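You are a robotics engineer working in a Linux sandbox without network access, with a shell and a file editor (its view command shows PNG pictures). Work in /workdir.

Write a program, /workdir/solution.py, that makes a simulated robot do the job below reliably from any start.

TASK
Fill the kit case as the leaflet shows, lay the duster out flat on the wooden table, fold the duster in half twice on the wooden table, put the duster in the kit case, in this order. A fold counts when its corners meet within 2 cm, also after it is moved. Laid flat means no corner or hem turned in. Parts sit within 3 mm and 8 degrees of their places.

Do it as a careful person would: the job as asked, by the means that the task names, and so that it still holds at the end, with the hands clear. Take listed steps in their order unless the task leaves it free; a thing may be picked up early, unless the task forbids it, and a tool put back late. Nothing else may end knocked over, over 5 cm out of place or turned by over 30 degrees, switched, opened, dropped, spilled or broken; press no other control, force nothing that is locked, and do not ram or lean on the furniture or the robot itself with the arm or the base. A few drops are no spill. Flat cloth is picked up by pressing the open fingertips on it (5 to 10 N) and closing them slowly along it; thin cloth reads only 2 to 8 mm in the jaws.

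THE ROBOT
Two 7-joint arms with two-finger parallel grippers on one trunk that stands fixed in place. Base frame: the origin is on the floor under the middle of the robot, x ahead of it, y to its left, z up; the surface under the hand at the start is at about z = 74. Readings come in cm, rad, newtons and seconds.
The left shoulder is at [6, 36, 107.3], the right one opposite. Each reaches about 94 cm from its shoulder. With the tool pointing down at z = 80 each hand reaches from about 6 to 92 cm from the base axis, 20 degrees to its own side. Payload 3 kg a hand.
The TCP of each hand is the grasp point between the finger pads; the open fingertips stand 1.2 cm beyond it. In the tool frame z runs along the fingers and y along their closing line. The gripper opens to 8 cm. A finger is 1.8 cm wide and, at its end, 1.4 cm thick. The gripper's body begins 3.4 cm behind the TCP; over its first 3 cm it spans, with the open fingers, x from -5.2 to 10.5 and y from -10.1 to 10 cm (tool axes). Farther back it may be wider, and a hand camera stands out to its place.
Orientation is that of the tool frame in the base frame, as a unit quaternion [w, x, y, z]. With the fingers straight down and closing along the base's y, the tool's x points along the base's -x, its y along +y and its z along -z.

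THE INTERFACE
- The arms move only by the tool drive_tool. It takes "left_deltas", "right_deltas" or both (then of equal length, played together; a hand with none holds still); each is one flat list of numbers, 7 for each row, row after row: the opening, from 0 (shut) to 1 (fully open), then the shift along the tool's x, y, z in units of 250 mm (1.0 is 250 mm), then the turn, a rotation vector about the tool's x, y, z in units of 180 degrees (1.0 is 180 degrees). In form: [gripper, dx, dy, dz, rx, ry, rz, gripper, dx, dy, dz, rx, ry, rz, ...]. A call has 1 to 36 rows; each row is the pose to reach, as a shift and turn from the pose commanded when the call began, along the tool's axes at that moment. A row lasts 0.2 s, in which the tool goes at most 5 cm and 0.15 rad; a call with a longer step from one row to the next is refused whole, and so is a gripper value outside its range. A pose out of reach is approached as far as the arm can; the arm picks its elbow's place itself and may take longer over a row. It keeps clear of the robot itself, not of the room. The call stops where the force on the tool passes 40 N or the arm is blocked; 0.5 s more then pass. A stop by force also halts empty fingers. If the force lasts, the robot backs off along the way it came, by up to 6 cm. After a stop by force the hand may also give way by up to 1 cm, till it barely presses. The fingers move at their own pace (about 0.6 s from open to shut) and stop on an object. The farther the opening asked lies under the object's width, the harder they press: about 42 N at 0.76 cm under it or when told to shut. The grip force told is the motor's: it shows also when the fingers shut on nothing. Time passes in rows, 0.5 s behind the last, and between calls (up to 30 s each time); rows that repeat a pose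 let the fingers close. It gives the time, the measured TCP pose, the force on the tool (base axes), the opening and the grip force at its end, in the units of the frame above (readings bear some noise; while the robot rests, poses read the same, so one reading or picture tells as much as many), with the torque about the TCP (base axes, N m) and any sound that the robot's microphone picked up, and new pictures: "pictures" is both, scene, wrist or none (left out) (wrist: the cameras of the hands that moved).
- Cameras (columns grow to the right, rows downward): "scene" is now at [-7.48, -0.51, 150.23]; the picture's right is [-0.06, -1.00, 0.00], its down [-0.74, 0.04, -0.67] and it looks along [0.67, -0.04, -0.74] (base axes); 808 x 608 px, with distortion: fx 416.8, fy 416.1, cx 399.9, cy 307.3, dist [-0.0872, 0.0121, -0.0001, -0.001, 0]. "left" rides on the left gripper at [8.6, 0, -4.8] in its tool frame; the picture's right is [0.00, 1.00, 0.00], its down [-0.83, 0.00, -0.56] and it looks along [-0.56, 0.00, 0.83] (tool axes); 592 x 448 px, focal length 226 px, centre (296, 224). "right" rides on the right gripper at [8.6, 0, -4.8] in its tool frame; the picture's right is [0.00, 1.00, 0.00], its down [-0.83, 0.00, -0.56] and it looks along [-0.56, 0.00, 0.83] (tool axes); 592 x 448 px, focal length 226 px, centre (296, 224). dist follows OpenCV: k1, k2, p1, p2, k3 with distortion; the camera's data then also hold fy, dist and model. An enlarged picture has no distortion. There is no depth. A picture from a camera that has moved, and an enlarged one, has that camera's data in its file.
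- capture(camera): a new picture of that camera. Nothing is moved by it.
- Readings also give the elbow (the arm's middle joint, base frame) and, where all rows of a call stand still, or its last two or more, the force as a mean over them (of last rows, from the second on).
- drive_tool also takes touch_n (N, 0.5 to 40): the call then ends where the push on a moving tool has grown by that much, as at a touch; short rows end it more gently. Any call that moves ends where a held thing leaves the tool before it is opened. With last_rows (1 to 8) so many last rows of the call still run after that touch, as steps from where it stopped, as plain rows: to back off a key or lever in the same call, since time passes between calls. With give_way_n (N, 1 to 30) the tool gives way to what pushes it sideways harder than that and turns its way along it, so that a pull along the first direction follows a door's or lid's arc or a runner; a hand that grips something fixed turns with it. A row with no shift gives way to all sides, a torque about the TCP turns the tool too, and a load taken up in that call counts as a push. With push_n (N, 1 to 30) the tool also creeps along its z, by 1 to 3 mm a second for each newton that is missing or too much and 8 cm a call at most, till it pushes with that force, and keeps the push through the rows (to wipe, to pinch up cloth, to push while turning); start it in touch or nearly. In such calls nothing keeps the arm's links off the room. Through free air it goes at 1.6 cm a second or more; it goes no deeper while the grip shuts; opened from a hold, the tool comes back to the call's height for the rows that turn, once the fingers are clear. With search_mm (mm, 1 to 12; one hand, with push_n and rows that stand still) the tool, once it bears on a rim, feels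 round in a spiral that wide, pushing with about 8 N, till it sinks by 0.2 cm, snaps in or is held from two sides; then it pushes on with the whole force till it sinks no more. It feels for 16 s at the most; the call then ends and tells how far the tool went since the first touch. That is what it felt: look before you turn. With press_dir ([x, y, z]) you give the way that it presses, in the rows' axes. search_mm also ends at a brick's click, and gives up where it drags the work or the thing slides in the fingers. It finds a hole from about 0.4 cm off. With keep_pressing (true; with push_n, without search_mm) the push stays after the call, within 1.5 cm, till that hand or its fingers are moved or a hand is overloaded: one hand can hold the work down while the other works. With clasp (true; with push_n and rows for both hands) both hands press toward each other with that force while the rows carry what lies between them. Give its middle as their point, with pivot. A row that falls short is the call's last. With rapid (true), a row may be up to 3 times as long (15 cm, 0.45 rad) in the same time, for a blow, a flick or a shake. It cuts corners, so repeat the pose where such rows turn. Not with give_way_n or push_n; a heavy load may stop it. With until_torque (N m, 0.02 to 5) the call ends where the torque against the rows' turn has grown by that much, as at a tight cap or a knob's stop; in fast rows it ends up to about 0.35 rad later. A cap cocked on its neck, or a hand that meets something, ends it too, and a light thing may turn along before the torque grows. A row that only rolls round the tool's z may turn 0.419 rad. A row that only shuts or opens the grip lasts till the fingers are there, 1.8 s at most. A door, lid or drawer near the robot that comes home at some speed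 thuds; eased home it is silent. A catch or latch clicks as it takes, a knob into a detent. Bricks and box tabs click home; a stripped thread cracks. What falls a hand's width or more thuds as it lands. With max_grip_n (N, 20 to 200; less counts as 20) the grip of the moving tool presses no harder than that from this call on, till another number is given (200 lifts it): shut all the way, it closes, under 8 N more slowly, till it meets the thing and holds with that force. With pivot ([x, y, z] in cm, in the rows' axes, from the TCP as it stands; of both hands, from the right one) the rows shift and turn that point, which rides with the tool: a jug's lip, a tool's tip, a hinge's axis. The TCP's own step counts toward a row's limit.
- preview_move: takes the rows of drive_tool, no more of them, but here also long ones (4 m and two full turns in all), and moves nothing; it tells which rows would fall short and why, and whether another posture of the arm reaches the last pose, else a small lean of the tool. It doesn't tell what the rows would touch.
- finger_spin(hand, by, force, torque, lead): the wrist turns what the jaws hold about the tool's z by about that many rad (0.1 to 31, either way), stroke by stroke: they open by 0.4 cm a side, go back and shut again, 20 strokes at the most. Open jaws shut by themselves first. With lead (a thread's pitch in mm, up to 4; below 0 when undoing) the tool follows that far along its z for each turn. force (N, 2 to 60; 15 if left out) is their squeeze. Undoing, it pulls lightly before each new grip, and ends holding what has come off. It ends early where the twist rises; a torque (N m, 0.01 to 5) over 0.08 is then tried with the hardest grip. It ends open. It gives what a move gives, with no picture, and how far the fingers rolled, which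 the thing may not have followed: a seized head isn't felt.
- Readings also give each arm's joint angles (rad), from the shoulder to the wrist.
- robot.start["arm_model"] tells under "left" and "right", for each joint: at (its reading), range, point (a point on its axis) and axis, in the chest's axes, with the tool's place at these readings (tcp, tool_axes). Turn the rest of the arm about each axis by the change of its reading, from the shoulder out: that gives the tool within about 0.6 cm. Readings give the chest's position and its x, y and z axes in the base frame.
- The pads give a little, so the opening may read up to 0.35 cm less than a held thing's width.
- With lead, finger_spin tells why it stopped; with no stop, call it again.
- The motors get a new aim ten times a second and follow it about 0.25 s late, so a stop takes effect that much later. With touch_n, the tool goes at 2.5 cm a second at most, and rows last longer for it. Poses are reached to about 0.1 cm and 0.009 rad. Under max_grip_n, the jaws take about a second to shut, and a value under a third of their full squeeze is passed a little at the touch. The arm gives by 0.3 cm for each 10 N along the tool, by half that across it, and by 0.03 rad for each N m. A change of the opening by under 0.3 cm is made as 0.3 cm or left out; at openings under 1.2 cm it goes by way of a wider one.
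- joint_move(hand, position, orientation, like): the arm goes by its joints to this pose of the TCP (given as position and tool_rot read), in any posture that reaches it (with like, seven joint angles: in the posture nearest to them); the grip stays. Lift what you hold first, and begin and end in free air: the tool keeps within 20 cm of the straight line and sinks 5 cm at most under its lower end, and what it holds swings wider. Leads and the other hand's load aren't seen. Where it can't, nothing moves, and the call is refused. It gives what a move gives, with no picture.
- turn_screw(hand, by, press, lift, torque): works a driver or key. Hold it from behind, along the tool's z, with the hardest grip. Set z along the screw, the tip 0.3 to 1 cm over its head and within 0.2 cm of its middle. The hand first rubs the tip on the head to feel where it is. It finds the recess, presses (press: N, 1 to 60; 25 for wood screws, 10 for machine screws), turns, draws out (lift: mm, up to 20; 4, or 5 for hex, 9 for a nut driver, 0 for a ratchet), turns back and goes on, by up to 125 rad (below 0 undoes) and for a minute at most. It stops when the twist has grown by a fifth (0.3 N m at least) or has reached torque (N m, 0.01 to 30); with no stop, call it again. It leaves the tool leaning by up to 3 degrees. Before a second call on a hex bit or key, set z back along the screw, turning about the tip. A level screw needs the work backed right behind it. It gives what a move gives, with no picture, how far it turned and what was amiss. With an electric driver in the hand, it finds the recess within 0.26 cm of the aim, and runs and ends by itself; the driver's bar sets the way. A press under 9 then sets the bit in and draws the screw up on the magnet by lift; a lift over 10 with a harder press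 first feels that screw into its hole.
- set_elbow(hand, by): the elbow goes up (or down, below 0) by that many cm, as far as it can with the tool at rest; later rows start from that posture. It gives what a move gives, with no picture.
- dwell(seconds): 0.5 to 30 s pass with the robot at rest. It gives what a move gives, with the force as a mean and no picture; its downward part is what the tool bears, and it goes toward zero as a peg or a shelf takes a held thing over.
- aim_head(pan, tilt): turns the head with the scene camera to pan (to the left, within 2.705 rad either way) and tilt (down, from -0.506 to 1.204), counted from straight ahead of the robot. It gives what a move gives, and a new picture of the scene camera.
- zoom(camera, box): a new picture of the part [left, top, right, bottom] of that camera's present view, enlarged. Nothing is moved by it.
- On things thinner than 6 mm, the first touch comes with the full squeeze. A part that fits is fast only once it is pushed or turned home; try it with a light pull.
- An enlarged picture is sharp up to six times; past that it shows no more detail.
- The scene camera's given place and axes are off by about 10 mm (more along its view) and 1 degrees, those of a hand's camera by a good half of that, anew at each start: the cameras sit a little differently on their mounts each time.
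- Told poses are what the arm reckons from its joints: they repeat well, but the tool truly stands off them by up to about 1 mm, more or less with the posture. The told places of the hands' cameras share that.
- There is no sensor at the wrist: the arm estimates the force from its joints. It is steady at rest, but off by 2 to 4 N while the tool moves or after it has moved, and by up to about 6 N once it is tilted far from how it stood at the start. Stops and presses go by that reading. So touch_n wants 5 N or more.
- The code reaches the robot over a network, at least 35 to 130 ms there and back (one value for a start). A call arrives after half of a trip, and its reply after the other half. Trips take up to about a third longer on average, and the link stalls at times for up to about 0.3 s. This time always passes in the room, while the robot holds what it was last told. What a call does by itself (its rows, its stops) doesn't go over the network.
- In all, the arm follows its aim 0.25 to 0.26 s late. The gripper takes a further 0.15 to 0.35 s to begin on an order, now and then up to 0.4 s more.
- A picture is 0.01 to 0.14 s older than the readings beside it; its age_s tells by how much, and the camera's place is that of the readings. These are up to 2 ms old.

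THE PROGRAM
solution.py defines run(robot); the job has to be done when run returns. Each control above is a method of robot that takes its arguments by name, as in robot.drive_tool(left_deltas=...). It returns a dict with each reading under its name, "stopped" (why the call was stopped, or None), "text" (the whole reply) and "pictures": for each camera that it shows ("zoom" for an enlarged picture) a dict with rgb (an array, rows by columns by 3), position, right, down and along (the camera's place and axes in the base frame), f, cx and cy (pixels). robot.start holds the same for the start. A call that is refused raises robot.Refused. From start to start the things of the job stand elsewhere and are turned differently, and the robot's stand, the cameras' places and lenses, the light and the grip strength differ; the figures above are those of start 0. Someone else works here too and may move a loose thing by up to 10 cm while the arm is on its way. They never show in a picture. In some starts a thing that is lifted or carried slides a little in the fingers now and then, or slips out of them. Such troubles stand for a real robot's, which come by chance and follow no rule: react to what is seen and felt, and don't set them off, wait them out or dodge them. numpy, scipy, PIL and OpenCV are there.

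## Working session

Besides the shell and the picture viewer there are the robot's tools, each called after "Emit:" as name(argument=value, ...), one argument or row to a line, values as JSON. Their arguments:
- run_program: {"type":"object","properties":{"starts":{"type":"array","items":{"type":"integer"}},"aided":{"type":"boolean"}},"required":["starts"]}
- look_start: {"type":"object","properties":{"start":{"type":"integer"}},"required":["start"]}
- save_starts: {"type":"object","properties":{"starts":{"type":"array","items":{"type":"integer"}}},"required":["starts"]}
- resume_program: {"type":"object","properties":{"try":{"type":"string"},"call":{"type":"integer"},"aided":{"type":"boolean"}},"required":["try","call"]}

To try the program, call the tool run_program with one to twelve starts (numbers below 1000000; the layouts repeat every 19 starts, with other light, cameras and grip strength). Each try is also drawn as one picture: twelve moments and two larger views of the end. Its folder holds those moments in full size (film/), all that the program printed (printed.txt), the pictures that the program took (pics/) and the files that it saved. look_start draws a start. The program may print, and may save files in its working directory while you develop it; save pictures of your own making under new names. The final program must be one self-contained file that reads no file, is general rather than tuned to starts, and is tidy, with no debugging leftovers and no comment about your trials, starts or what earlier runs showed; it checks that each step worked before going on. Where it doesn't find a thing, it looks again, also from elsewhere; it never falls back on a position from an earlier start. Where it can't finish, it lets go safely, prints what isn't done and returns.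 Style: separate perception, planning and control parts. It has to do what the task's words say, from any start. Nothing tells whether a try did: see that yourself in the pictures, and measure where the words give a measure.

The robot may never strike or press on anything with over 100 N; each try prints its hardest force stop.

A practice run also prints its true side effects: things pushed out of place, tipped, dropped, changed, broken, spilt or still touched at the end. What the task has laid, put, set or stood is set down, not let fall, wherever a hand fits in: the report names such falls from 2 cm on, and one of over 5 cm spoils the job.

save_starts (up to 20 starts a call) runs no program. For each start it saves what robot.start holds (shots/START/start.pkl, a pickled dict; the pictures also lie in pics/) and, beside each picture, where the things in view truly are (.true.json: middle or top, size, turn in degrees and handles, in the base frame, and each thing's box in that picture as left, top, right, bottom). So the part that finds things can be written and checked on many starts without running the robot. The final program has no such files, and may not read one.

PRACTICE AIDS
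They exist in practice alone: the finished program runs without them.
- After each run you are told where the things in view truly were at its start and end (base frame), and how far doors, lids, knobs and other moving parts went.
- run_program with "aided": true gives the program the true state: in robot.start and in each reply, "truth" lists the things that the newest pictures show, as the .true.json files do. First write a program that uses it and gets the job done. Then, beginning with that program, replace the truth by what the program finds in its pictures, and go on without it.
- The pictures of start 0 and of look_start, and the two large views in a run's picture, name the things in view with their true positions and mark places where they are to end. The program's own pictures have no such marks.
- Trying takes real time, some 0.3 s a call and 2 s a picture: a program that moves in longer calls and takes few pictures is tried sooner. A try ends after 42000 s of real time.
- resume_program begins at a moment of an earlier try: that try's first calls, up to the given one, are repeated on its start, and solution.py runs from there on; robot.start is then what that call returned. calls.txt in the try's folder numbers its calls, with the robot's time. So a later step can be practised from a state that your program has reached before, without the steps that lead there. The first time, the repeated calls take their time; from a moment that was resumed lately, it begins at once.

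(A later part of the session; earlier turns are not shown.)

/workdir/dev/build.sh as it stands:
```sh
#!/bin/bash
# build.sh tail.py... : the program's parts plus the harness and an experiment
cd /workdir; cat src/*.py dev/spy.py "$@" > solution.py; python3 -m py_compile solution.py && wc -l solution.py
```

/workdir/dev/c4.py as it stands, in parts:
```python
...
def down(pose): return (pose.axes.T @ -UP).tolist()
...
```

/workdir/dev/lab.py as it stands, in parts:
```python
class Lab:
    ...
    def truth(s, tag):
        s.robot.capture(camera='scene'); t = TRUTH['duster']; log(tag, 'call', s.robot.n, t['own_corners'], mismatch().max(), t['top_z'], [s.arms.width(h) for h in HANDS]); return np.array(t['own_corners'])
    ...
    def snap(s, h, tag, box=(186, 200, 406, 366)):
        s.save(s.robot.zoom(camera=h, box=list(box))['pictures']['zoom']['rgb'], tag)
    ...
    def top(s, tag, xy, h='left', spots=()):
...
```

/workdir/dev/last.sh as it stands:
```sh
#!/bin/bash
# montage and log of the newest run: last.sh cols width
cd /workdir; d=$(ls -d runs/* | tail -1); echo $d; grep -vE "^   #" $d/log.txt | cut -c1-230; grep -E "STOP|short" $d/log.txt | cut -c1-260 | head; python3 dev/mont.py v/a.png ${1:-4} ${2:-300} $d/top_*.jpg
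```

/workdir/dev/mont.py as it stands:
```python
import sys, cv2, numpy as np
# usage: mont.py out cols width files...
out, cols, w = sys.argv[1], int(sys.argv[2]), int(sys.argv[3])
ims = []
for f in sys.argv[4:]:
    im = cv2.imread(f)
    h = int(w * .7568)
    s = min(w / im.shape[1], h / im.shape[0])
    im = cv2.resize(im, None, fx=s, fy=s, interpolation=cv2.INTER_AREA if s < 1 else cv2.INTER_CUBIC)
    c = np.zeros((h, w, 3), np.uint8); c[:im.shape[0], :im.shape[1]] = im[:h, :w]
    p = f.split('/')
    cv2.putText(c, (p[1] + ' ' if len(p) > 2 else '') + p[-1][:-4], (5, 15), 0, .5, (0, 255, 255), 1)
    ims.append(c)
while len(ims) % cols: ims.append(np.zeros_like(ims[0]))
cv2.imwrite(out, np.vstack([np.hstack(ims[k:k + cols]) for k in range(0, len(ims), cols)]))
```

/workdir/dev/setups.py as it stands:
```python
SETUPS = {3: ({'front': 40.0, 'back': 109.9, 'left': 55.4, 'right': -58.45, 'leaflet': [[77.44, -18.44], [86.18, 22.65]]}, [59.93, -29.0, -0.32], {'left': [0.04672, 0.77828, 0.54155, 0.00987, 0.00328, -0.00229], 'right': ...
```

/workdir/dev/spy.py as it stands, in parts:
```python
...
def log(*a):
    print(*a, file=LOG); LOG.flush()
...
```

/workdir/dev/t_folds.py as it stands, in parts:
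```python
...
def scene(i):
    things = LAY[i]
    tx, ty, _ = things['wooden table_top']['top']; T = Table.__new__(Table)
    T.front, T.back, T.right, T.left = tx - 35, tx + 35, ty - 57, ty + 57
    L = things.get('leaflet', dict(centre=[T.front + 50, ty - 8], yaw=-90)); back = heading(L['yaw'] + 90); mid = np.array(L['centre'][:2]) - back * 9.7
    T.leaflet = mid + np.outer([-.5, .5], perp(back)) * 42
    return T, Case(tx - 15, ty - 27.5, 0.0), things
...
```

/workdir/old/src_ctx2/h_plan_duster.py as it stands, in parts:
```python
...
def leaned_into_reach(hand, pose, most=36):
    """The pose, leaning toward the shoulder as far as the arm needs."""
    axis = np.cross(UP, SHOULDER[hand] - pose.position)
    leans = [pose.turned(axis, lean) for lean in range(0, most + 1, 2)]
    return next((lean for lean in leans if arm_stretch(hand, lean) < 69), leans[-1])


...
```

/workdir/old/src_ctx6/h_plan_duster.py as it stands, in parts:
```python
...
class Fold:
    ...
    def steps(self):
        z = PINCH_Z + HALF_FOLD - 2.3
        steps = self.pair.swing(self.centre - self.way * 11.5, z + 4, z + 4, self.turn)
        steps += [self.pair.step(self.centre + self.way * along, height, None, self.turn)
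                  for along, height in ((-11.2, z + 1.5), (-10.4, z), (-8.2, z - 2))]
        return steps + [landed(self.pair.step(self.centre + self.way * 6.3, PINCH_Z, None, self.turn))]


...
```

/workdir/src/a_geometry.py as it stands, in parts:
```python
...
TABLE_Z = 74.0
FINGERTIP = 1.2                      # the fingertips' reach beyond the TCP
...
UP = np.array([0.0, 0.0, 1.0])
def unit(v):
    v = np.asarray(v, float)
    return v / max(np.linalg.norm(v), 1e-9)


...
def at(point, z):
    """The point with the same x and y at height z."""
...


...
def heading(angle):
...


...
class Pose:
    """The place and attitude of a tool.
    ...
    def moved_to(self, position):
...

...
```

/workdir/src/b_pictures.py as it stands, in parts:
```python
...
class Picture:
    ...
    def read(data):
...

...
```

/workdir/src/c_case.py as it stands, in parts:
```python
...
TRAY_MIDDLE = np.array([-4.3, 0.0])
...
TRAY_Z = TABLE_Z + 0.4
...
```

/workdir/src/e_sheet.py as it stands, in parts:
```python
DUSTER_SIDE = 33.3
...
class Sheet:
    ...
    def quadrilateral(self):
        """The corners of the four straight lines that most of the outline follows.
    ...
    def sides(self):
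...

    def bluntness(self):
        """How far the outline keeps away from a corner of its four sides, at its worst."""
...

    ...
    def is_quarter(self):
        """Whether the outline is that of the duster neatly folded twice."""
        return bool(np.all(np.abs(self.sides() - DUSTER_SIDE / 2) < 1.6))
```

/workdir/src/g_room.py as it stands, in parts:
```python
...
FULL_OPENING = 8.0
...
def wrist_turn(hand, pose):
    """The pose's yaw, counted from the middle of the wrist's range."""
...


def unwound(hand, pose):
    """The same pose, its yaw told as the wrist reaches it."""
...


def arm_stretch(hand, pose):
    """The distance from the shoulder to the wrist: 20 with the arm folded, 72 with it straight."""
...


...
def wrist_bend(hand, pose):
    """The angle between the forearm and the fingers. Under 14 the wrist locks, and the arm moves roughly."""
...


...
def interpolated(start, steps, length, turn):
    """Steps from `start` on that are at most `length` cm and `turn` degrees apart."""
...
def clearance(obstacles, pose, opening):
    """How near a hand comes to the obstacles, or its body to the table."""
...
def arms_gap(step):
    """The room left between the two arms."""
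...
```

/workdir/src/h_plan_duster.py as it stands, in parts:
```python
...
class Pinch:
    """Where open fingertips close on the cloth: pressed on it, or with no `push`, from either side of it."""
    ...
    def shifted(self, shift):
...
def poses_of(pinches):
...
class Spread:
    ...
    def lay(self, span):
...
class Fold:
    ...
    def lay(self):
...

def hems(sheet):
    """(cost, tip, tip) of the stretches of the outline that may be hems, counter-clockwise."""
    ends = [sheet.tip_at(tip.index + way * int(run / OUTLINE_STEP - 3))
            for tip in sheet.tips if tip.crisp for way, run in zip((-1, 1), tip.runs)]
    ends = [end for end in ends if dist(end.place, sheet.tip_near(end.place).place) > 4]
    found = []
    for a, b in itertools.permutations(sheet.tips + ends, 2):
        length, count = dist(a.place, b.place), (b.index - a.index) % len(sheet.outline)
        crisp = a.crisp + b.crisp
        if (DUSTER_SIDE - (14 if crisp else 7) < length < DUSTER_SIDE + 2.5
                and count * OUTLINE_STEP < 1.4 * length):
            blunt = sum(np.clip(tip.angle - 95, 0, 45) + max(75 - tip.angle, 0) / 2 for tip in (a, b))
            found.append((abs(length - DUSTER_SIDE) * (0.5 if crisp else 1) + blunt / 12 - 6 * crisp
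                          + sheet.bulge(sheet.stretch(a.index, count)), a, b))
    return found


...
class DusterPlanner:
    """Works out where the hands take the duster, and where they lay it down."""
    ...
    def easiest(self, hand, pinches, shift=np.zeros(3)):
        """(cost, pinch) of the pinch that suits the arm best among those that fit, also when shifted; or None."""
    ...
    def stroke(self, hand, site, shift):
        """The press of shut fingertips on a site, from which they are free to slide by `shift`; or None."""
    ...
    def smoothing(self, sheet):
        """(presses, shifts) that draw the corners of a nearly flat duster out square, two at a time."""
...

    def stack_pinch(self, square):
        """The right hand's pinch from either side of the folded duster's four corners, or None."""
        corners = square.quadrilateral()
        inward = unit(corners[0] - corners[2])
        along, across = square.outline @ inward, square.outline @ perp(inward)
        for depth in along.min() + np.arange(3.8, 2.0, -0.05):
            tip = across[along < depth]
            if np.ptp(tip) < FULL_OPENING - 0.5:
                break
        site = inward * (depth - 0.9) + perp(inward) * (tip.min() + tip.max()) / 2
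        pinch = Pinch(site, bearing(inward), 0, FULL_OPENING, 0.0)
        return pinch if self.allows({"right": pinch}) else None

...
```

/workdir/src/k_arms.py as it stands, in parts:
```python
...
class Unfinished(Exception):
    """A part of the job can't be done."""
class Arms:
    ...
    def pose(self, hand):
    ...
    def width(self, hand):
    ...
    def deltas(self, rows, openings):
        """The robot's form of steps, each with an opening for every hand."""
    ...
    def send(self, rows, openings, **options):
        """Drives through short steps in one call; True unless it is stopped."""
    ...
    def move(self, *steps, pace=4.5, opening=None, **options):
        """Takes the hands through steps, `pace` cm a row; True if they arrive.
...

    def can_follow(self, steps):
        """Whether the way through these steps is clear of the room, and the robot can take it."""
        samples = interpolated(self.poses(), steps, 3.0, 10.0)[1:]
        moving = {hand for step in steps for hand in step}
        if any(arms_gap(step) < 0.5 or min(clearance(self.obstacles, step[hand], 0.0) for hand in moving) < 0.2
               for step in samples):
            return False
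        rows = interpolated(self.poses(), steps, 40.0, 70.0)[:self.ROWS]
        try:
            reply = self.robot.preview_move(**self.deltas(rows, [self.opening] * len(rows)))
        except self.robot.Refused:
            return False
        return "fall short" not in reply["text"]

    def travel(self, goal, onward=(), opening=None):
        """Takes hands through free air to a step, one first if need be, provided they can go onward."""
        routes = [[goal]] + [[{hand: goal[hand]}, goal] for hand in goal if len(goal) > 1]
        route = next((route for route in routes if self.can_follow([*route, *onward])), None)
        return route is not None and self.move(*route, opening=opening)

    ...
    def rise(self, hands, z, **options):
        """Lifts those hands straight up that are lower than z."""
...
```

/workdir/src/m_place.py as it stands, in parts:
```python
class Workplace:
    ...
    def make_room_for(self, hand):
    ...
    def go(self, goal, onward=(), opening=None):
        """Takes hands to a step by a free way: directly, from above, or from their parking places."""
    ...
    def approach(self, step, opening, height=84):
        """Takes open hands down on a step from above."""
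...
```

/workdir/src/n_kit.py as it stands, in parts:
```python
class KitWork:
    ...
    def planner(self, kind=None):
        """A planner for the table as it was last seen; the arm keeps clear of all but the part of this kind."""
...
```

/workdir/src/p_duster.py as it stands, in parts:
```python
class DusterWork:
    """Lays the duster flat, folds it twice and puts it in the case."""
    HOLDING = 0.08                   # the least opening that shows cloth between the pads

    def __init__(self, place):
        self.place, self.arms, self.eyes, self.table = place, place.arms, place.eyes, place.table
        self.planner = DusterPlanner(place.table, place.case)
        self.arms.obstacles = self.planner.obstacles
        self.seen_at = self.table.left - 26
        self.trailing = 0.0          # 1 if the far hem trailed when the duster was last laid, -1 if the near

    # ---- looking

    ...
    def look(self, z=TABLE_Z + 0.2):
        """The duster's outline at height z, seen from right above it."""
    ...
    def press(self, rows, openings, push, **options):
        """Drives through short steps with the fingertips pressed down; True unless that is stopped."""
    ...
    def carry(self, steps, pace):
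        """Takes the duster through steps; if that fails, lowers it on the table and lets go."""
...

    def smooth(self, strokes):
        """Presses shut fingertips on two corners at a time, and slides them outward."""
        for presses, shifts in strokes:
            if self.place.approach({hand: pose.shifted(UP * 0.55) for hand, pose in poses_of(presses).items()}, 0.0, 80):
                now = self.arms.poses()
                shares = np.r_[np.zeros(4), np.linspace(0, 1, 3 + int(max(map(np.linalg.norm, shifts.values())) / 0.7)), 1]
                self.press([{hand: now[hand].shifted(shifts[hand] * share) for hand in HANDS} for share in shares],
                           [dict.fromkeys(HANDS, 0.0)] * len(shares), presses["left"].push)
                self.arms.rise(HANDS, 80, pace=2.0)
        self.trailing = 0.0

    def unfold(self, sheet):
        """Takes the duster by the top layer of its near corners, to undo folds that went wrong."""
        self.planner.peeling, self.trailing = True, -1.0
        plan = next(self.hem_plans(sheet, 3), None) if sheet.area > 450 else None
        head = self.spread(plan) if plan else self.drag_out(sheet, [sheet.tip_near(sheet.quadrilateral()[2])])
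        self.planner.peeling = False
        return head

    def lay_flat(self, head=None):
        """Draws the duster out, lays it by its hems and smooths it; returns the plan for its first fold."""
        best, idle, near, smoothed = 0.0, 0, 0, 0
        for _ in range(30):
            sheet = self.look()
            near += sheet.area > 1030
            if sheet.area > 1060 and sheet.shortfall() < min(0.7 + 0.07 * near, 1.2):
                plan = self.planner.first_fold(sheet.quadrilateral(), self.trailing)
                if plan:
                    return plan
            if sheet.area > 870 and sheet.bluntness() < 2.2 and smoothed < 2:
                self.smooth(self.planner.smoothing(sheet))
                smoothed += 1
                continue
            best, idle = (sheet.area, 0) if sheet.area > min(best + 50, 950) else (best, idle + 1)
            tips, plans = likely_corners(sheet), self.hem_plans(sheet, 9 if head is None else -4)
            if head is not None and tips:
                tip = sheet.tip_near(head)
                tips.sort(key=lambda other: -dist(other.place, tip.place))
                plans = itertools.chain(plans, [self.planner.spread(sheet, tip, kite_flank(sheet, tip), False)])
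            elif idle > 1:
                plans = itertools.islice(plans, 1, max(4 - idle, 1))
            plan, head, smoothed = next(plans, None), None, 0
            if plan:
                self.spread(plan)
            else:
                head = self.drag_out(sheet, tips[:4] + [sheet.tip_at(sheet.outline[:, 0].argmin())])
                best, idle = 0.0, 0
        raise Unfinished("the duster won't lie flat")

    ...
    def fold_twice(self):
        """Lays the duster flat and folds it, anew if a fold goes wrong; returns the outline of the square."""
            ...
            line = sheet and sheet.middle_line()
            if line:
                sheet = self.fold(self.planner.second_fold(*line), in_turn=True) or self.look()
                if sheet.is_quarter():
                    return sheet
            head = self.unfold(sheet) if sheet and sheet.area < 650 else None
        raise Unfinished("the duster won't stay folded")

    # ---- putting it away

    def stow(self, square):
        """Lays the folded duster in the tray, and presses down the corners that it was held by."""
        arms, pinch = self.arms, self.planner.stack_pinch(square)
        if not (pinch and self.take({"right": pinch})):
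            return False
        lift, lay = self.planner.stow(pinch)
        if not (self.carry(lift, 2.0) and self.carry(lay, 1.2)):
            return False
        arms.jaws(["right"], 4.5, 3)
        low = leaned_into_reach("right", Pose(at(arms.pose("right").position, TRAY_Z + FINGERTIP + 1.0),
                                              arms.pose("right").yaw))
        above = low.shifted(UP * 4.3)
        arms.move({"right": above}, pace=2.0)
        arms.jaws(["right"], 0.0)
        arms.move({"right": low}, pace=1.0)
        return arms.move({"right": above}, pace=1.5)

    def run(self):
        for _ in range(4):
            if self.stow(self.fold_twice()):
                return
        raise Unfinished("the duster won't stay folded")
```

```bash
cd /workdir && python3 - <<'EOF'
import re
p='src/h_plan_duster.py'; s=open(p).read()
i=s.index('    def stack_pinch(self, square):')
s=s[:i]+'''    def overhang(self, square):
        """How far the folded duster's four corners stand out over the table's front edge."""
        return self.table.front - square.quadrilateral()[2, 0]

    def slide(self, square):
        """(press, shift) with which the left hand draws the folded duster's corners over the edge, or None."""
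        corners = square.quadrilateral()
        near, shift = corners[2:].mean(0), np.array([self.overhang(square) - Scoop.OVERHANG, 0, 0])
        site = near + unit(corners[:2].mean(0) - near) * 6.2
        choice = self.easiest("left", (Pinch(site, 0, pitch, 6.5, 5.0) for pitch in (0, 8, 16)), shift)
        return choice and (choice[1], shift)

    def scoops(self, square):
        """The plans to take the folded duster by its overhanging corners, the best first."""
        return [Scoop(self.table.front, square.quadrilateral()[2, 1], way) for way in (-58, -64, -70)]

    def in_tray(self, along, up, pitch, roll, opening=0.0):
        """A step over the tray's diagonal, in which the hand keeps as much of its pitch as it has room for."""
        place = self.case.place(TRAY_MIDDLE + heading(45) * along, TRAY_Z + up)
        poses = [leaned_into_reach("right", Pose(place, self.case.yaw + 135, less, roll))
                 for less in np.linspace(pitch, 0, 8)]
        return {"right": max(poses, key=lambda pose: min(clearance(self.obstacles, pose, opening), 0.6))}

    def stow(self, scoop):
        """Steps that lay the hanging duster in the tray, from its far left corner to its near right."""
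        return [self.in_tray(along, up, scoop.pitch, roll) for along, up, roll in (
            (9, 28, 0), (9, 21.3, 0), (3.7, 16, -8), (-2, 9.5, -15), (-6.6, 3.5, -15), (-7, 2.4, -15))]

    def leave(self, scoop):
        """(step, opening) with which the upper finger lays the held corners over, and the hand leaves the tray."""
        places = [*np.linspace((-7, 2.4, -15, 0), (-10, 4.4, -10, 4), 7)[1:],
                  *np.linspace((-10, 4.4, -10, 4), (-12, 9, 0, 4), 6)[1:]]
        return [(self.in_tray(along, up, scoop.pitch / 2, roll, opening), opening) for along, up, roll, opening in places]
'''
s=s.replace('''def hems(sheet):''','''class Scoop:
    """A plan to take the folded duster by its four corners, which hang over the table's front edge.

    The right hand's fingers point along the bearing `way`, and down. One of them comes up
    under the corners, and the other closes down on them.
    """
    OVERHANG, ROLL = 2.7, 38

    def __init__(self, front, y, way):
        self.attitude = Pose((0, 0, 0), way - 90, 0, self.ROLL)
        self.corner = np.array([front - 0.35 - 0.9 * abs(heading(way)[1]), y, TABLE_Z])
        self.pitch = way + 45        # the hand's pitch when the duster's diagonal hangs plumb

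    def step(self, under, up, opening=FULL_OPENING):
        """The step in which the lower fingertip is so far under the corners, and so far above the table."""
        fingertip = self.attitude.place([0, -opening / 2, FINGERTIP])
        return {"right": self.attitude.moved_to(self.corner + [0, -under, up] - fingertip)}

    def way_in(self):
        return [self.step(*place) for place in ((-3, 6), (-3, -3), (1.7, -3), (2.0, -1.2), (2.9, 0.6))]

    def closing(self):
        """(step, opening) with which the jaws shut, while the lower finger keeps its place under the cloth."""
        return [(self.step(2.9, 0.6 + (FULL_OPENING - opening) * 0.15, max(opening, 0.6)), opening)
                for opening in (*np.linspace(FULL_OPENING, 0.6, 9)[1:], 0.0)]

    def lift(self):
        """Steps that peel the duster off the table along its diagonal."""
        start, inward = self.closing()[-1][0]["right"].position, at(heading(-45), 0)
        return [{"right": leaned_into_reach("right", Pose(start + inward * along + UP * up, -135, pitch, roll))}
                for along, up, pitch, roll in ((2, 5, self.pitch / 2, 30), (7, 13, self.pitch, 15),
                                               (14, 26, self.pitch, 0))]


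def hems(sheet):''')
open(p,'w').write(s)

p='src/k_arms.py'; s=open(p).read()
old=s[s.index('    def can_follow(self, steps):'):s.index('    def travel(self')]
new='''    def play(self, rows):
        """Drives one hand through short (step, opening) rows; True unless it is stopped."""
        return self.send([step for step, _ in rows], [dict.fromkeys(step, opening) for step, opening in rows])

    def can_reach(self, steps):
        """Whether the robot can take the way through these steps."""
        rows = interpolated(self.poses(), steps, 40.0, 70.0)[:self.ROWS]
        try:
            reply = self.robot.preview_move(**self.deltas(rows, [self.opening] * len(rows)))
        except self.robot.Refused:
            return False
        return "fall short" not in reply["text"]

    def can_follow(self, steps):
        """Whether the way through these steps is clear of the room, and the robot can take it."""
        moving = {hand for step in steps for hand in step}
        return all(arms_gap(step) > 0.5 and min(clearance(self.obstacles, step[hand], 0.0) for hand in moving) > 0.2
                   for step in interpolated(self.poses(), steps, 3.0, 10.0)[1:]) and self.can_reach(steps)

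'''
s=s.replace(old,new); open(p,'w').write(s)

p='src/p_duster.py'; s=open(p).read()
i=s.index('    # ---- putting it away')
s=s[:i]+'''    # ---- putting it away

    def slide_to_edge(self, square):
        """Draws the folded duster along the table till its corners overhang; returns its outline then, or None."""
        for _ in range(4):
            if not square.is_quarter():
                break
            if abs(self.planner.overhang(square) - Scoop.OVERHANG) < 0.6:
                return square
            slide = self.planner.slide(square)
            if slide:
                self.stroke({"left": slide[0]}, {"left": slide[1]})
            square = self.look()
        return None

    def scoop(self, plan):
        """Takes the overhanging corners; True if the jaws hold four layers. Else they leave them as they were."""
        arms, (above, *way) = self.arms, plan.way_in()
        if not (self.place.go(above, opening=FULL_OPENING) and arms.can_reach(way)):
            return False
        if arms.move(way[0], pace=0.5, touch_n=10) and arms.move(*way[1:], pace=0.7):
            arms.play(plan.closing())
            if self.FOUR_LAYERS[0] < arms.width("right") < self.FOUR_LAYERS[1]:
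                return True
            arms.play(plan.closing()[::-1])
            arms.move(*way[::-1], pace=0.7, opening=FULL_OPENING)
        arms.move(above, pace=1.5)
        return False

    def stow(self, square):
        """Takes the folded duster by its corners and lays it in the tray; True if it got there."""
        square = self.slide_to_edge(square)
        self.place.make_room_for("right")
        plan = square and next(filter(self.scoop, self.planner.scoops(square)), None)
        if not plan:
            return False
        over, *lay = self.planner.stow(plan)
        if not (self.carry(plan.lift(), 2.0) and self.carry([over], 1.6) and self.carry(lay, 1.4)):
            return False
        self.seen_at = self.place.case.middle[1]
        return self.arms.play(self.planner.leave(plan))

    def run(self):
        for _ in range(4):
            if self.stow(self.fold_twice()):
                return
        raise Unfinished("the duster won't stay folded")
'''
old=s[s.index('    def smooth(self, strokes):'):s.index('    def unfold(self')]
new='''    def stroke(self, presses, shifts):
        """Presses fingertips on the cloth, and slides them with it."""
        if len(presses) == 1:
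            self.place.make_room_for(*presses)
        openings = {hand: press.opening for hand, press in presses.items()}
        if self.place.approach({hand: pose.shifted(UP * 0.9) for hand, pose in poses_of(presses).items()}, openings, 81):
            now, longest = self.arms.poses(presses), max(map(np.linalg.norm, shifts.values()))
            shares = np.r_[np.zeros(5), np.linspace(0, 1, min(3 + int(longest / 0.7), 30)), 1]
            self.press([{hand: pose.shifted(shifts[hand] * share) for hand, pose in now.items()} for share in shares],
                       [openings] * len(shares), presses["left"].push)
            self.arms.rise(presses, 81, pace=2.0)

    def smooth(self, sheet):
        """Draws the corners of a nearly flat duster out, two at a time."""
        for presses, shifts in self.planner.smoothing(sheet):
            self.stroke(presses, shifts)
        self.trailing = 0.0

'''
s=s.replace(old,new)
s=s.replace('''    HOLDING = 0.08                   # the least opening that shows cloth between the pads
''','''    HOLDING = 0.08                   # the least opening that shows cloth between the pads
    FOUR_LAYERS = (0.37, 0.75)       # the openings between which they hold all of the folded duster
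''')
s=s.replace('''            if sheet.area > 870 and sheet.bluntness() < 2.2 and smoothed < 2:
                self.smooth(self.planner.smoothing(sheet))
                smoothed += 1
                continue
''','''            if (sheet.area > max(970, min(smoothed[-1] + 15, 1060)) and sheet.bluntness() < 2.2
                    and len(smoothed) < 3):
                self.smooth(sheet)
                smoothed.append(sheet.area)
                continue
''').replace("best, idle, near, smoothed = 0.0, 0, 0, 0","best, idle, near, smoothed = 0.0, 0, 0, [0.0]").replace("plan, head, smoothed = next(plans, None), None, 0","plan, head, smoothed = next(plans, None), None, [0.0]")
open(p,'w').write(s)
p='src/e_sheet.py'; s=open(p).read()
s=s.replace("        return bool(np.all(np.abs(self.sides() - DUSTER_SIDE / 2) < 1.6))","        return bool(np.all(np.abs(self.sides() - 16.4) < 1.3) and self.area < 287)")
open(p,'w').write(s)
EOF
cat > dev/c22.py <<'EOF'
SETUP = SETUPS[15]
def experiment(lab, arms):
    work = lab.work; P = lab.planner; F = lab.place.table.front
    K = lab.truth('START')[:, :2].mean(0); work.seen_at = K[1] - 8
    sq = work.look(); log('SQUARE', sq.sides(), sq.area, sq.quadrilateral().round(1).tolist())
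    sq = work.slide_to_edge(sq); lab.truth('SLID'); log('SQUARE', sq.sides(), sq.area, sq.quadrilateral().round(1).tolist(), P.overhang(sq))
    lab.place.make_room_for('right')
    plans = P.scoops(sq); lab.place.go(plans[1].way_in()[0], opening=8)
    for roll in (38, 30, 45):
        Scoop.ROLL = roll
        for way in (-58, -64, -70, -76, -82):
            pl = Scoop(F, sq.quadrilateral()[2, 1], way)
            log('REACH', roll, way, [arms.can_reach([pl.step(-3, 6), pl.step(-3, d), pl.step(1.7, d)]) for d in (-3, -2.2)])
    Scoop.ROLL = 38
    plan = next(filter(work.scoop, plans), None)
    if not plan: return
    lab.truth('SHUT'); lab.snap('right', 'shut')
    over, *lay = P.stow(plan)
    work.carry(plan.lift(), 2.0); lab.truth('HANG'); lab.scene(arms.pose('right').position - UP * 10, 'hang', 20)
    work.carry([over], 1.6); lab.truth('OVER'); lab.scene(arms.pose('right').position - UP * 10, 'over', 20)
    work.carry(lay, 1.4); lab.truth('LAID'); lab.snap('right', 'laid', (60, 60, 532, 414))
    arms.play(P.leave(plan)); lab.truth('OPEN'); lab.snap('right', 'open', (60, 60, 532, 414))
    c = lab.place.case.place(TRAY_MIDDLE); log('TRAY', c); lab.top('end', c[:2], 'right', spots=[c - [8, 8, 0]])
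EOF
cat > dev/t_tray.py <<'EOF'
import sys
sys.argv=['x']
exec(open('dev/t_folds.py').read().split("if __name__")[0])
for i in [0,5,7,15,17]:
    T, case, _ = scene(i); P = DusterPlanner(T, case)
    for way in (-58,-70):
        sc=Scoop(T.front, 12, way)
        print(i, T.front, way)
        print('   lift', ' '.join(f"{unwound('right',s['right']).angles.round().astype(int)} s{arm_stretch('right',s['right']):.0f} b{wrist_bend('right',s['right']):.0f} w{wrist_turn('right',s['right']):.0f}" for s in sc.lift()))
        print('   lay', ' '.join(f"{s['right'].angles.round().astype(int)} s{arm_stretch('right',s['right']):.0f} c{clearance(P.obstacles,s['right'],0):.1f}" for s in P.stow(sc)))
        print('   leave', ' '.join(f"{s['right'].angles.round().astype(int)} s{arm_stretch('right',s['right']):.0f} c{clearance(P.obstacles,s['right'],o):.1f}" for s,o in P.leave(sc)[::2]))
EOF
python3 dev/t_tray.py
```

```text
0 35.0 -58
   lift [225  -6  30] s50 b55 w123 [225 -13  15] s49 b58 w129 [225 -13   0] s51 b71 w136
   lay [135 -13   0] s49 c17.0 [135 -13   0] s47 c10.3 [135 -13  -8] s40 c7.0 [135 -13 -15] s35 c5.2 [135 -13 -15] s33 c1.9 [135 -13 -15] s33 c1.1
   leave [135  -7 -14] s31 c1.6 [135  -8 -11] s31 c1.3 [135  -8 -10] s31 c0.7 [135  -7  -8] s30 c1.4 [135  -7  -4] s30 c3.4 [135  -7   0] s30 c5.5
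0 35.0 -70
   lift [225 -12  30] s52 b61 w123 [225 -25  15] s54 b73 w129 [225 -25   0] s56 b87 w136
   lay [135 -25   0] s51 c16.8 [135 -25   0] s50 c10.1 [135 -25  -8] s43 c4.6 [135 -25 -15] s38 c4.4 [135 -25 -15] s37 c0.7 [135 -18 -15] s35 c0.9
   leave [135 -12 -14] s33 c1.6 [135 -12 -12] s32 c1.2 [135 -12 -11] s32 c0.6 [135 -12  -8] s32 c1.3 [135 -12  -4] s32 c3.4 [135 -12   0] s32 c5.4
5 30.0 -58
   lift [225  -6  30] s48 b55 w119 [225 -13  15] s46 b57 w124 [225 -13   0] s48 b70 w132
   lay [135 -13   0] s45 c17.0 [135 -13   0] s43 c10.3 [135 -13  -8] s38 c7.0 [135 -13 -15] s35 c5.2 [135 -13 -15] s35 c1.9 [135 -13 -15] s35 c1.1
   leave [135  -7 -14] s33 c1.6 [135  -6 -13] s32 c1.3 [135  -7 -11] s32 c0.7 [135  -7  -8] s32 c1.4 [135  -7  -4] s32 c3.4 [135  -7   0] s32 c5.5
5 30.0 -70
   lift [225 -12  30] s50 b60 w119 [225 -25  15] s51 b72 w124 [225 -25   0] s52 b84 w132
   lay [135 -25   0] s49 c16.8 [135 -25   0] s47 c10.1 [135 -25  -8] s42 c4.6 [135 -25 -15] s39 c4.4 [135 -25 -15] s39 c0.7 [135 -18 -15] s37 c0.9
   leave [135 -12 -14] s35 c1.6 [135 -12 -12] s34 c1.2 [135 -12 -11] s34 c0.6 [135 -12  -8] s34 c1.3 [135 -12  -4] s34 c3.4 [135 -12   0] s34 c5.4
7 45.0 -58
   lift [225  -6  30] s54 b56 w132 [225 -13  15] s55 b62 w136 [225 -13   0] s58 b76 w143
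   lay [135 -13   0] s58 c17.0 [135 -13   0] s57 c10.3 [135 -13  -8] s50 c7.0 [135 -13 -15] s44 c5.2 [135 -13 -15] s43 c1.9 [135 -13 -15] s43 c1.1
   leave [135  -7 -14] s41 c1.6 [135  -6 -13] s40 c1.3 [135  -7 -11] s40 c0.7 [135  -7  -8] s40 c1.4 [135  -7  -4] s40 c3.4 [135  -7   0] s40 c5.5
7 45.0 -70
   lift [225 -12  30] s56 b63 w131 [225 -25  15] s60 b78 w136 [225 -25   0] s63 b93 w143
   lay [135 -25   0] s61 c16.8 [135 -25   0] s60 c10.1 [135 -25  -8] s53 c4.6 [135 -25 -15] s48 c4.4 [135 -25 -15] s46 c0.7 [135 -18 -15] s44 c0.9
   leave [135 -12 -14] s42 c1.6 [135 -12 -12] s42 c1.2 [135 -12 -11] s42 c0.6 [135 -12  -8] s41 c1.3 [135 -12  -4] s41 c3.4 [135 -12   0] s42 c5.4
15 25.0 -58
   lift [225  -6  30] s46 b55 w113 [225 -13  15] s44 b56 w119 [225 -13   0] s45 b69 w128
   lay [135 -13   0] s40 c17.0 [135 -13   0] s37 c10.3 [135 -13  -8] s30 c7.0 [135 -13 -15] s25 c5.2 [135 -15 -14] s25 c2.0 [135 -15 -14] s25 c1.3
   leave [134 -14  -8] s25 c1.6 [134 -14  -6] s25 c1.5 [134 -16  -4] s25 c0.8 [134 -16  -1] s25 c1.7 [134 -17   3] s25 c3.5 [134 -17   6] s25 c5.0
15 25.0 -70
   lift [225 -12  30] s48 b60 w113 [225 -25  15] s49 b70 w119 [225 -25   0] s49 b83 w128
   lay [135 -25   0] s42 c16.8 [135 -25   0] s40 c10.1 [135 -25  -8] s33 c4.6 [135 -25 -15] s28 c4.4 [135 -25 -15] s28 c0.7 [135 -18 -15] s26 c0.9
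   leave [134 -16 -12] s25 c1.4 [134 -16 -10] s25 c1.3 [134 -17  -7] s25 c0.6 [134 -17  -4] s25 c1.5 [134 -18  -1] s25 c3.5 [134 -18   3] s25 c5.2
17 25.0 -58
   lift [225  -6  30] s46 b55 w113 [225 -13  15] s44 b56 w119 [225 -13   0] s45 b69 w128
   lay [135 -13   0] s40 c17.0 [135 -13   0] s37 c10.3 [135 -13  -8] s32 c7.0 [135 -13 -15] s28 c5.2 [135 -13 -15] s28 c1.9 [135 -13 -15] s28 c1.1
   leave [135  -7 -14] s26 c1.6 [135  -8 -12] s26 c1.3 [135  -8 -10] s26 c0.7 [135  -7  -8] s25 c1.4 [135  -7  -4] s25 c3.4 [135  -7   0] s25 c5.5
17 25.0 -70
   lift [225 -12  30] s48 b60 w113 [225 -25  15] s49 b70 w119 [225 -25   0] s49 b83 w128
   lay [135 -25   0] s43 c16.8 [135 -25   0] s41 c10.1 [135 -25  -8] s35 c4.6 [135 -25 -15] s32 c4.4 [135 -25 -15] s32 c0.7 [135 -18 -15] s30 c0.9
   leave [135 -12 -14] s28 c1.6 [135 -12 -12] s28 c1.2 [135 -12 -11] s27 c0.6 [135 -12  -8] s27 c1.3 [135 -12  -4] s27 c3.4 [135 -12   0] s27 c5.4
```

```bash
cd /workdir && python3 - <<'EOF'
p='src/k_arms.py'; s=open(p).read()
old=s[s.index('    def play(self, rows):'):s.index('    def can_reach(self')]
new='''    def play(self, rows):
        """Drives through (step, opening) rows that lie close together; True unless that is stopped."""
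        steps, openings = [self.poses(rows[0][0])], []
        for step, opening in rows:
            fine = interpolated(steps[-1], [step], 4.5, self.ROW_TURN)
            steps, openings = steps + fine, openings + [dict.fromkeys(step, opening)] * len(fine)
        return self.send(steps[1:], openings)

'''
s=s.replace(old,new); open(p,'w').write(s)
p='src/h_plan_duster.py'; s=open(p).read()
s=s.replace("Pose(start + inward * along + UP * up, -135, pitch, roll))}","Pose(start + inward * along + UP * up, yaw, pitch, roll))}")
s=s.replace('''        start, inward = self.closing()[-1][0]["right"].position, at(heading(-45), 0)
''','''        start, inward = self.closing()[-1][0]["right"].position, at(heading(-45), 0)
        yaw = self.attitude.yaw - self.pitch / 2
''')
open(p,'w').write(s)
EOF
dev/build.sh dev/setups.py dev/lab.py dev/c22.py
```

```text
2498 solution.py
```

Emit:
resume_program(
  try="054_start15",
  call=139,
  aided=true,
)

```text
start 15: the program ran to its end; ended at 361 s after 83 calls; force stops 0; side effects: none; picture: runs/058_start15/film.png
truly, at the start (base frame, cm): contact fluid bottle middle [69.9, -41.8, 78.3], turned 125.0 degrees; swab tube middle [64.2, -39.6, 78.3], turned 54.0 degrees; polish tin middle [51.5, -57.0, 76.8], turned -15.0 degrees; dust brush middle [43.1, -51.0, 77.8], turned -65.0 degrees; cleaning cartridge middle [33.4, -51.1, 77.3], turned -24.0 degrees; duster middle [54.4, 27.2, 76.1], its own corners [[51.0, 23.1, 74.1], [42.4, 29.6, 74.1], [59.0, 24.9, 78.6], [62.6, 19.3, 74.1]], 23% lying open; wooden table top [60.0, -6.5, 74.0], turned 90.0 degrees; kit case top [40.7, -34.0, 74.4], turned 90.0 degrees; leaflet middle [75.6, -5.7, 87.3], turned -80.0 degrees; kit case middle [45.0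, -34.0, 76.0], turned -90.0 degrees
truly, at the end (base frame, cm): contact fluid bottle middle [69.9, -41.8, 78.3], turned 125.0 degrees; swab tube middle [64.2, -39.6, 78.3], turned 54.0 degrees; polish tin middle [51.5, -57.0, 76.8], turned -15.0 degrees; dust brush middle [43.1, -51.0, 77.8], turned -65.0 degrees; cleaning cartridge middle [33.4, -51.1, 77.3], turned -24.0 degrees; duster middle [40.2, -34.8, 75.2], its own corners [[32.9, -42.9, 75.0], [33.8, -43.0, 75.1], [34.4, -41.9, 76.4], [33.9, -44.2, 74.5]], 25% lying open; wooden table top [60.0, -6.5, 74.0], turned 90.0 degrees; kit case top [40.7, -34.0, 74.4], turned 90.0 degrees; kit case middle [45.0, -34.0, 76.0], turned -90.0 degrees; grey supply plug middle [46.0, 60.9, 74.6], turned -180.0 degrees; grey supply plug middle [56.0, 58.9, 74.6], turned -180.0 degrees
```

```bash
cd /workdir && dev/last.sh 4 400; grep "   #" runs/058_start15/log.txt | tail -22 | cut -c1-170
```

```text
runs/058_start15
START call 1 [[31.7, 10.3, 74.4], [32.3, 11.1, 74.3], [32.5, 10.6, 74.1], [33.2, 10.9, 75.3]] 1.8 76.2 [7.97, 7.99]
SQUARE [16.38 16.04 16.69 16.83] 275.453125 [[48.6, -5.6], [48.5, 10.5], [31.8, 11.0], [32.2, -5.8]]
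SLID call 21 [[22.3, 10.3, 73.8], [22.9, 11.1, 73.7], [23.5, 10.6, 72.9], [23.8, 10.9, 75.3]] 2.4 76.2 [7.97, 7.99]
SQUARE [16.41 16.07 16.49 16.84] 274.40625 [[39.2, -5.6], [39.0, 10.5], [22.5, 11.0], [22.8, -5.8]] 2.518411377378161
REACH 38 -58 [True, True]
REACH 38 -64 [True, True]
REACH 38 -70 [True, True]
REACH 38 -76 [True, True]
REACH 38 -82 [True, True]
REACH 30 -58 [True, True]
REACH 30 -64 [True, True]
REACH 30 -70 [True, True]
REACH 30 -76 [True, True]
REACH 30 -82 [True, True]
   PREVIEW right hand would fall short: row 3 (row 3: the arm would meet the robot's body; short by 2.9 cm and 0.0 rad; no clear posture reaches the last pose from here; it does with the tool turned by [0.227, 0.14, 0.0] rad about
REACH 45 -58 [False, True]
REACH 45 -64 [True, True]
REACH 45 -70 [True, True]
REACH 45 -76 [True, True]
REACH 45 -82 [True, True]
SHUT call 62 [[23.2, 9.4, 78.3], [24.0, 10.0, 78.3], [24.0, 9.6, 77.6], [24.9, 10.0, 78.4]] 1.8 78.4 [7.97, 0.43]
HANG call 65 [[33.9, -1.3, 104.3], [34.5, -0.6, 104.3], [34.2, -0.7, 103.6], [35.5, -0.7, 103.8]] 1.8 104.3 [7.97, 0.41]
OVER call 69 [[47.1, -28.0, 103.6], [48.0, -28.7, 103.6], [47.8, -28.3, 102.9], [47.9, -29.5, 103.1]] 1.8 103.6 [7.97, 0.43]
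LAID call 73 [[35.7, -39.5, 78.1], [36.5, -40.2, 78.1], [36.5, -39.8, 77.6], [36.7, -40.9, 77.6]] 1.8 78.1 [7.97, 0.43]
OPEN call 76 [[32.9, -42.9, 75.0], [33.8, -43.0, 75.1], [34.4, -41.9, 76.4], [33.9, -44.2, 74.5]] 3.0 77.8 [7.97, 3.97]
TRAY [ 40.69 -34.    78.  ]
TOP end [[32.9, -42.9, 75.0], [33.8, -43.0, 75.1], [34.4, -41.9, 76.4], [33.9, -44.2, 74.5]] [0.9 2.3 1.7 1.8 1.3 3. ] 77.8
   PREVIEW right hand would fall short: row 3 (row 3: the arm would meet the robot's body; short by 2.9 cm and 0.0 rad; no clear posture reaches the last pose from here; it does with the tool turned by [0.227, 0.14, 0.0] rad about the base axes)
   #8 t=291.9 r2  r [ 27.97 -46.99 114.07] a=[0 0 0] F=[0 0 0] w=7.99 e=-13 
   #10 t=294.3 r8  l [38.57  2.6  80.96] a=[0 8 0] F=[ 0 -1  0] w=6.48 e=-1 
   #11 t=295.1 r1  l [38.38  2.47 78.82] a=[0 8 0] F=[0 0 0] w=6.48 e=-1 
   #12 t=296.2 r2  l [38.4   2.64 76.38] a=[0 8 0] F=[ 1 -2  1] w=6.48 e=-1 
   #13 t=301.2 r22 {'push_n': 5.0, 'press_dir': [-0.13564454393731928, 0.001858828937769206, 0.9907558238309866]} l [28.98  2.63 75.65] a=[0 8 0] F=[ 2 -1  7] w=6.48 e=0 
   #14 t=302.5 r3  l [28.87  2.64 80.84] a=[0 8 0] F=[ 0 -2 -1] w=6.48 e=0 
   #15 t=303.5 r2  l [28.97  2.52 88.04] a=[0 8 0] F=[ 0 -1  0] w=6.48 e=0 
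   #17 t=304.9 set_elbow right -4 
   #18 t=307.0 r7  l [ 39.84   2.7  116.01] a=[ 0 20  0] F=[ 0 -2 -2] w=7.97 e=0 | r [ 28.95 -39.27 109.95] a=[0 0 0] F=[-1 -2  1] w=7.99 e=2 
   #23 t=310.6 r9  l [ 33.91  41.88 111.98] a=[0 0 0] F=[-1 -1  0] w=7.97 e=17 
   #25 t=317.6 r31  r [24.87 11.99 83.54] a=[-154    0   38] F=[0 0 0] w=7.99 e=-5 
   #57 t=322.7 r1  r [25.09 11.91 83.38] a=[-148    0   38] F=[ 0 -1  0] w=7.99 e=-5 
   #59 t=327.0 r18 {'touch_n': 10} r [25.27 12.02 74.47] a=[-148    0   38] F=[0 0 1] w=7.99 e=-6 
   #60 t=330.3 r13  r [25.17  6.05 77.88] a=[-148    0   38] F=[-1  0 -1] w=7.99 e=-6 
   #61 t=333.6 r9  r [23.56  8.61 77.01] a=[-148    0   38] F=[ 0 -1  0] w=0.43 e=-6 
   #64 t=337.9 r16  r [ 33.4   -1.44 102.92] a=[-141  -13    0] F=[ 0 -1  0] w=0.41 e=2 
   #68 t=342.8 r19  r [ 46.9  -27.6  102.28] a=[135 -13   0] F=[ 0 -1  0] w=0.43 e=0 
   #72 t=348.9 r25  r [ 35.73 -38.9   76.94] a=[135 -15 -14] F=[2 0 6] w=0.43 e=5 
   #75 t=352.2 r11  r [ 32.25 -42.6   83.25] a=[134 -17   6] F=[0 1 1] w=3.97 e=-1 
   #78 t=353.6 r2  r [ 32.26 -42.53  88.05] a=[134 -17   6] F=[ 0 -1  1] w=3.97 e=-4 
   #80 t=355.1 set_elbow left 8 
   #81 t=360.3 r22  l [ 39.99  34.99 108.02] a=[0 0 0] F=[ 0 -1  0] w=7.97 e=3 | r [ 38.7  -33.95 105.99] a=[ 0 25  0] F=[1 0 2] w=7.97 e=4 
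```

View /workdir/v/a.png

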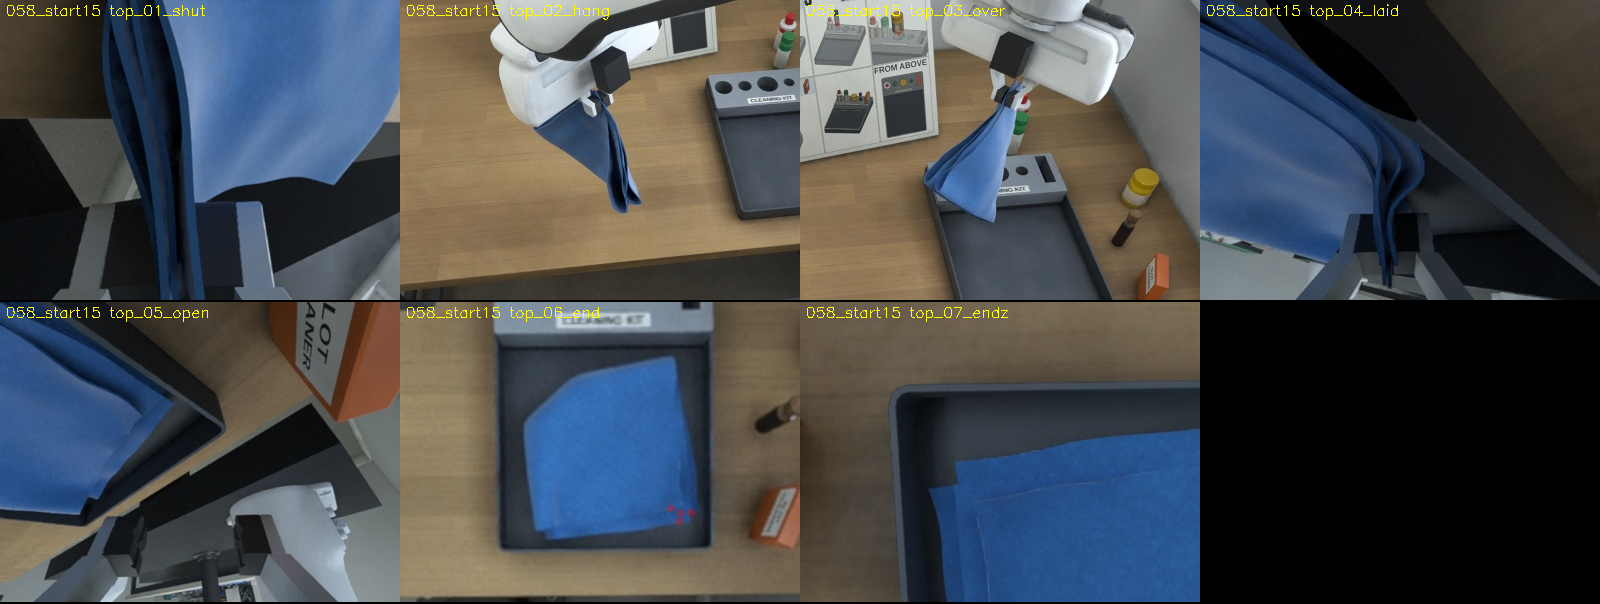

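```bash
cd /workdir && python3 - <<'EOF'
p='src/h_plan_duster.py'; s=open(p).read()
s=s.replace("Pose((0, 0, 0), way - 90, 0, self.ROLL)","Pose((0, 0, 0), way + 90, 0, -self.ROLL)")
s=s.replace("self.pitch = way + 45        # the","self.pitch = -45 - way       # the")
s=s.replace("fingertip = self.attitude.place([0, -opening / 2, FINGERTIP])","fingertip = self.attitude.place([0, opening / 2, FINGERTIP])")
s=s.replace('''        yaw = self.attitude.yaw - self.pitch / 2
''','')
s=s.replace('''Pose(start + inward * along + UP * up, yaw, pitch, roll))}
                for along, up, pitch, roll in ((2, 5, self.pitch / 2, 30), (7, 13, self.pitch, 15),''','''Pose(start + inward * along + UP * up, 45, pitch, roll))}
                for along, up, pitch, roll in ((2, 5, self.pitch / 2, -30), (7, 13, self.pitch, -15),''')
s=s.replace("TRAY_MIDDLE + heading(45) * along","TRAY_MIDDLE + heading(-45) * along").replace("self.case.yaw + 135, less, roll","self.case.yaw + 45, less, roll")
s=s.replace("from its far left corner to its near right","from its far right corner to its near left")
open(p,'w').write(s)
EOF
python3 dev/t_tray.py | head -8; python3 dev/t_tray.py | tail -16 | head -4
python3 - <<'EOF'
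s=open('/workdir/dev/c22.py').read()
a=s.index("    for roll in (38, 30, 45):"); b=s.index("    plan = next(filter")
s=s[:a]+s[b:]
s=s.replace("; lab.place.go(plans[1].way_in()[0], opening=8)","")
s=s.replace("    work.carry(lay, 1.4); ","    work.carry(lay[:1], 1.4); lab.scene(c0, 'lay0', 20); work.carry(lay[1:2], 1.4); lab.scene(c0, 'lay1', 20); work.carry(lay[2:3], 1.4); lab.scene(c0, 'lay2', 20); work.carry(lay[3:], 1.4); lab.scene(c0, 'lay4', 20); ")
s=s.replace("    over, *lay","    c0 = lab.place.case.place(TRAY_MIDDLE, 84); over, *lay").replace("spots=[c - [8, 8, 0]]","spots=[c + [-8, 8, 0]]")
open('/workdir/dev/c22.py','w').write(s)
EOF
dev/build.sh dev/setups.py dev/lab.py dev/c22.py
```

```text
0 35.0 -58
   lift [ 45   7 -30] s50 b55 w-57 [ 45  13 -15] s49 b58 w-51 [45 13  0] s51 b71 w-44
   lay [45 13  0] s49 c11.7 [45 13  0] s47 c10.3 [45 13 -8] s40 c7.5 [ 45  13 -15] s35 c5.2 [ 45  13 -15] s34 c1.9 [ 45  13 -15] s34 c1.1
   leave [ 45   7 -14] s32 c1.6 [ 45   7 -13] s32 c1.3 [ 45   7 -11] s31 c0.7 [45  7 -8] s31 c1.4 [45  7 -4] s31 c3.4 [45  7  0] s31 c5.5
0 35.0 -70
   lift [ 45  13 -30] s52 b61 w-57 [ 45  25 -15] s54 b73 w-51 [45 25  0] s56 b87 w-44
   lay [45 25  0] s52 c12.6 [45 25  0] s50 c10.2 [45 25 -8] s44 c7.2 [ 45  25 -15] s39 c4.4 [ 45  25 -15] s38 c1.6 [ 45  25 -15] s38 c0.9
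   leave [ 45  12 -14] s34 c1.6 [ 45  12 -12] s34 c1.2 [ 45  12 -11] s33 c0.6 [45 12 -8] s33 c1.3 [45 12 -4] s33 c3.4 [45 13  0] s33 c5.4
15 25.0 -58
   lift [ 45   7 -30] s46 b55 w-67 [ 45  13 -15] s44 b56 w-61 [45 13  0] s45 b69 w-52
   lay [45 13  0] s39 c11.7 [45 13  0] s37 c10.3 [45 13 -8] s30 c7.5 [ 45  13 -15] s26 c5.2 [ 45  13 -15] s25 c1.9 [ 45  13 -15] s26 c1.1
   leave [ 45  10 -12] s25 c1.9 [45 12 -9] s25 c1.4 [46 12 -5] s25 c0.6 [46 14 -4] s25 c1.5 [46 14 -1] s25 c3.5 [46 14  3] s25 c5.2
2491 solution.py
```

Emit:
resume_program(
  try="054_start15",
  call=139,
  aided=true,
)

```text
start 15: the program ran to its end; ended at 357 s after 64 calls; force stops 0; side effects: none; picture: runs/059_start15/film.png
truly, at the start (base frame, cm): contact fluid bottle middle [69.9, -41.8, 78.3], turned 125.0 degrees; swab tube middle [64.2, -39.6, 78.3], turned 54.0 degrees; polish tin middle [51.5, -57.0, 76.8], turned -15.0 degrees; dust brush middle [43.1, -51.0, 77.8], turned -65.0 degrees; cleaning cartridge middle [33.4, -51.1, 77.3], turned -24.0 degrees; duster middle [54.4, 27.2, 76.1], its own corners [[51.0, 23.1, 74.1], [42.4, 29.6, 74.1], [59.0, 24.9, 78.6], [62.6, 19.3, 74.1]], 23% lying open; wooden table top [60.0, -6.5, 74.0], turned 90.0 degrees; kit case top [40.7, -34.0, 74.4], turned 90.0 degrees; leaflet middle [75.6, -5.7, 87.3], turned -80.0 degrees; kit case middle [45.0, -34.0, 76.0], turned -90.0 degrees
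truly, at the end (base frame, cm): contact fluid bottle middle [69.9, -41.8, 78.3], turned 125.0 degrees; swab tube middle [64.2, -39.6, 78.3], turned 54.0 degrees; polish tin middle [51.5, -57.0, 76.8], turned -15.0 degrees; dust brush middle [43.1, -51.0, 77.8], turned -65.0 degrees; cleaning cartridge middle [33.4, -51.1, 77.3], turned -24.0 degrees; duster middle [40.6, -33.5, 74.8], its own corners [[32.8, -26.1, 75.7], [33.2, -24.8, 75.0], [33.0, -25.2, 74.7], [34.8, -25.5, 76.1]], 27% lying open; wooden table top [60.0, -6.5, 74.0], turned 90.0 degrees; kit case top [40.7, -34.0, 74.4], turned 90.0 degrees; kit case middle [45.0, -34.0, 76.0], turned -90.0 degrees; grey supply plug middle [46.0, 60.9, 74.6], turned -180.0 degrees; grey supply plug middle [56.0, 58.9, 74.6], turned -180.0 degrees
```

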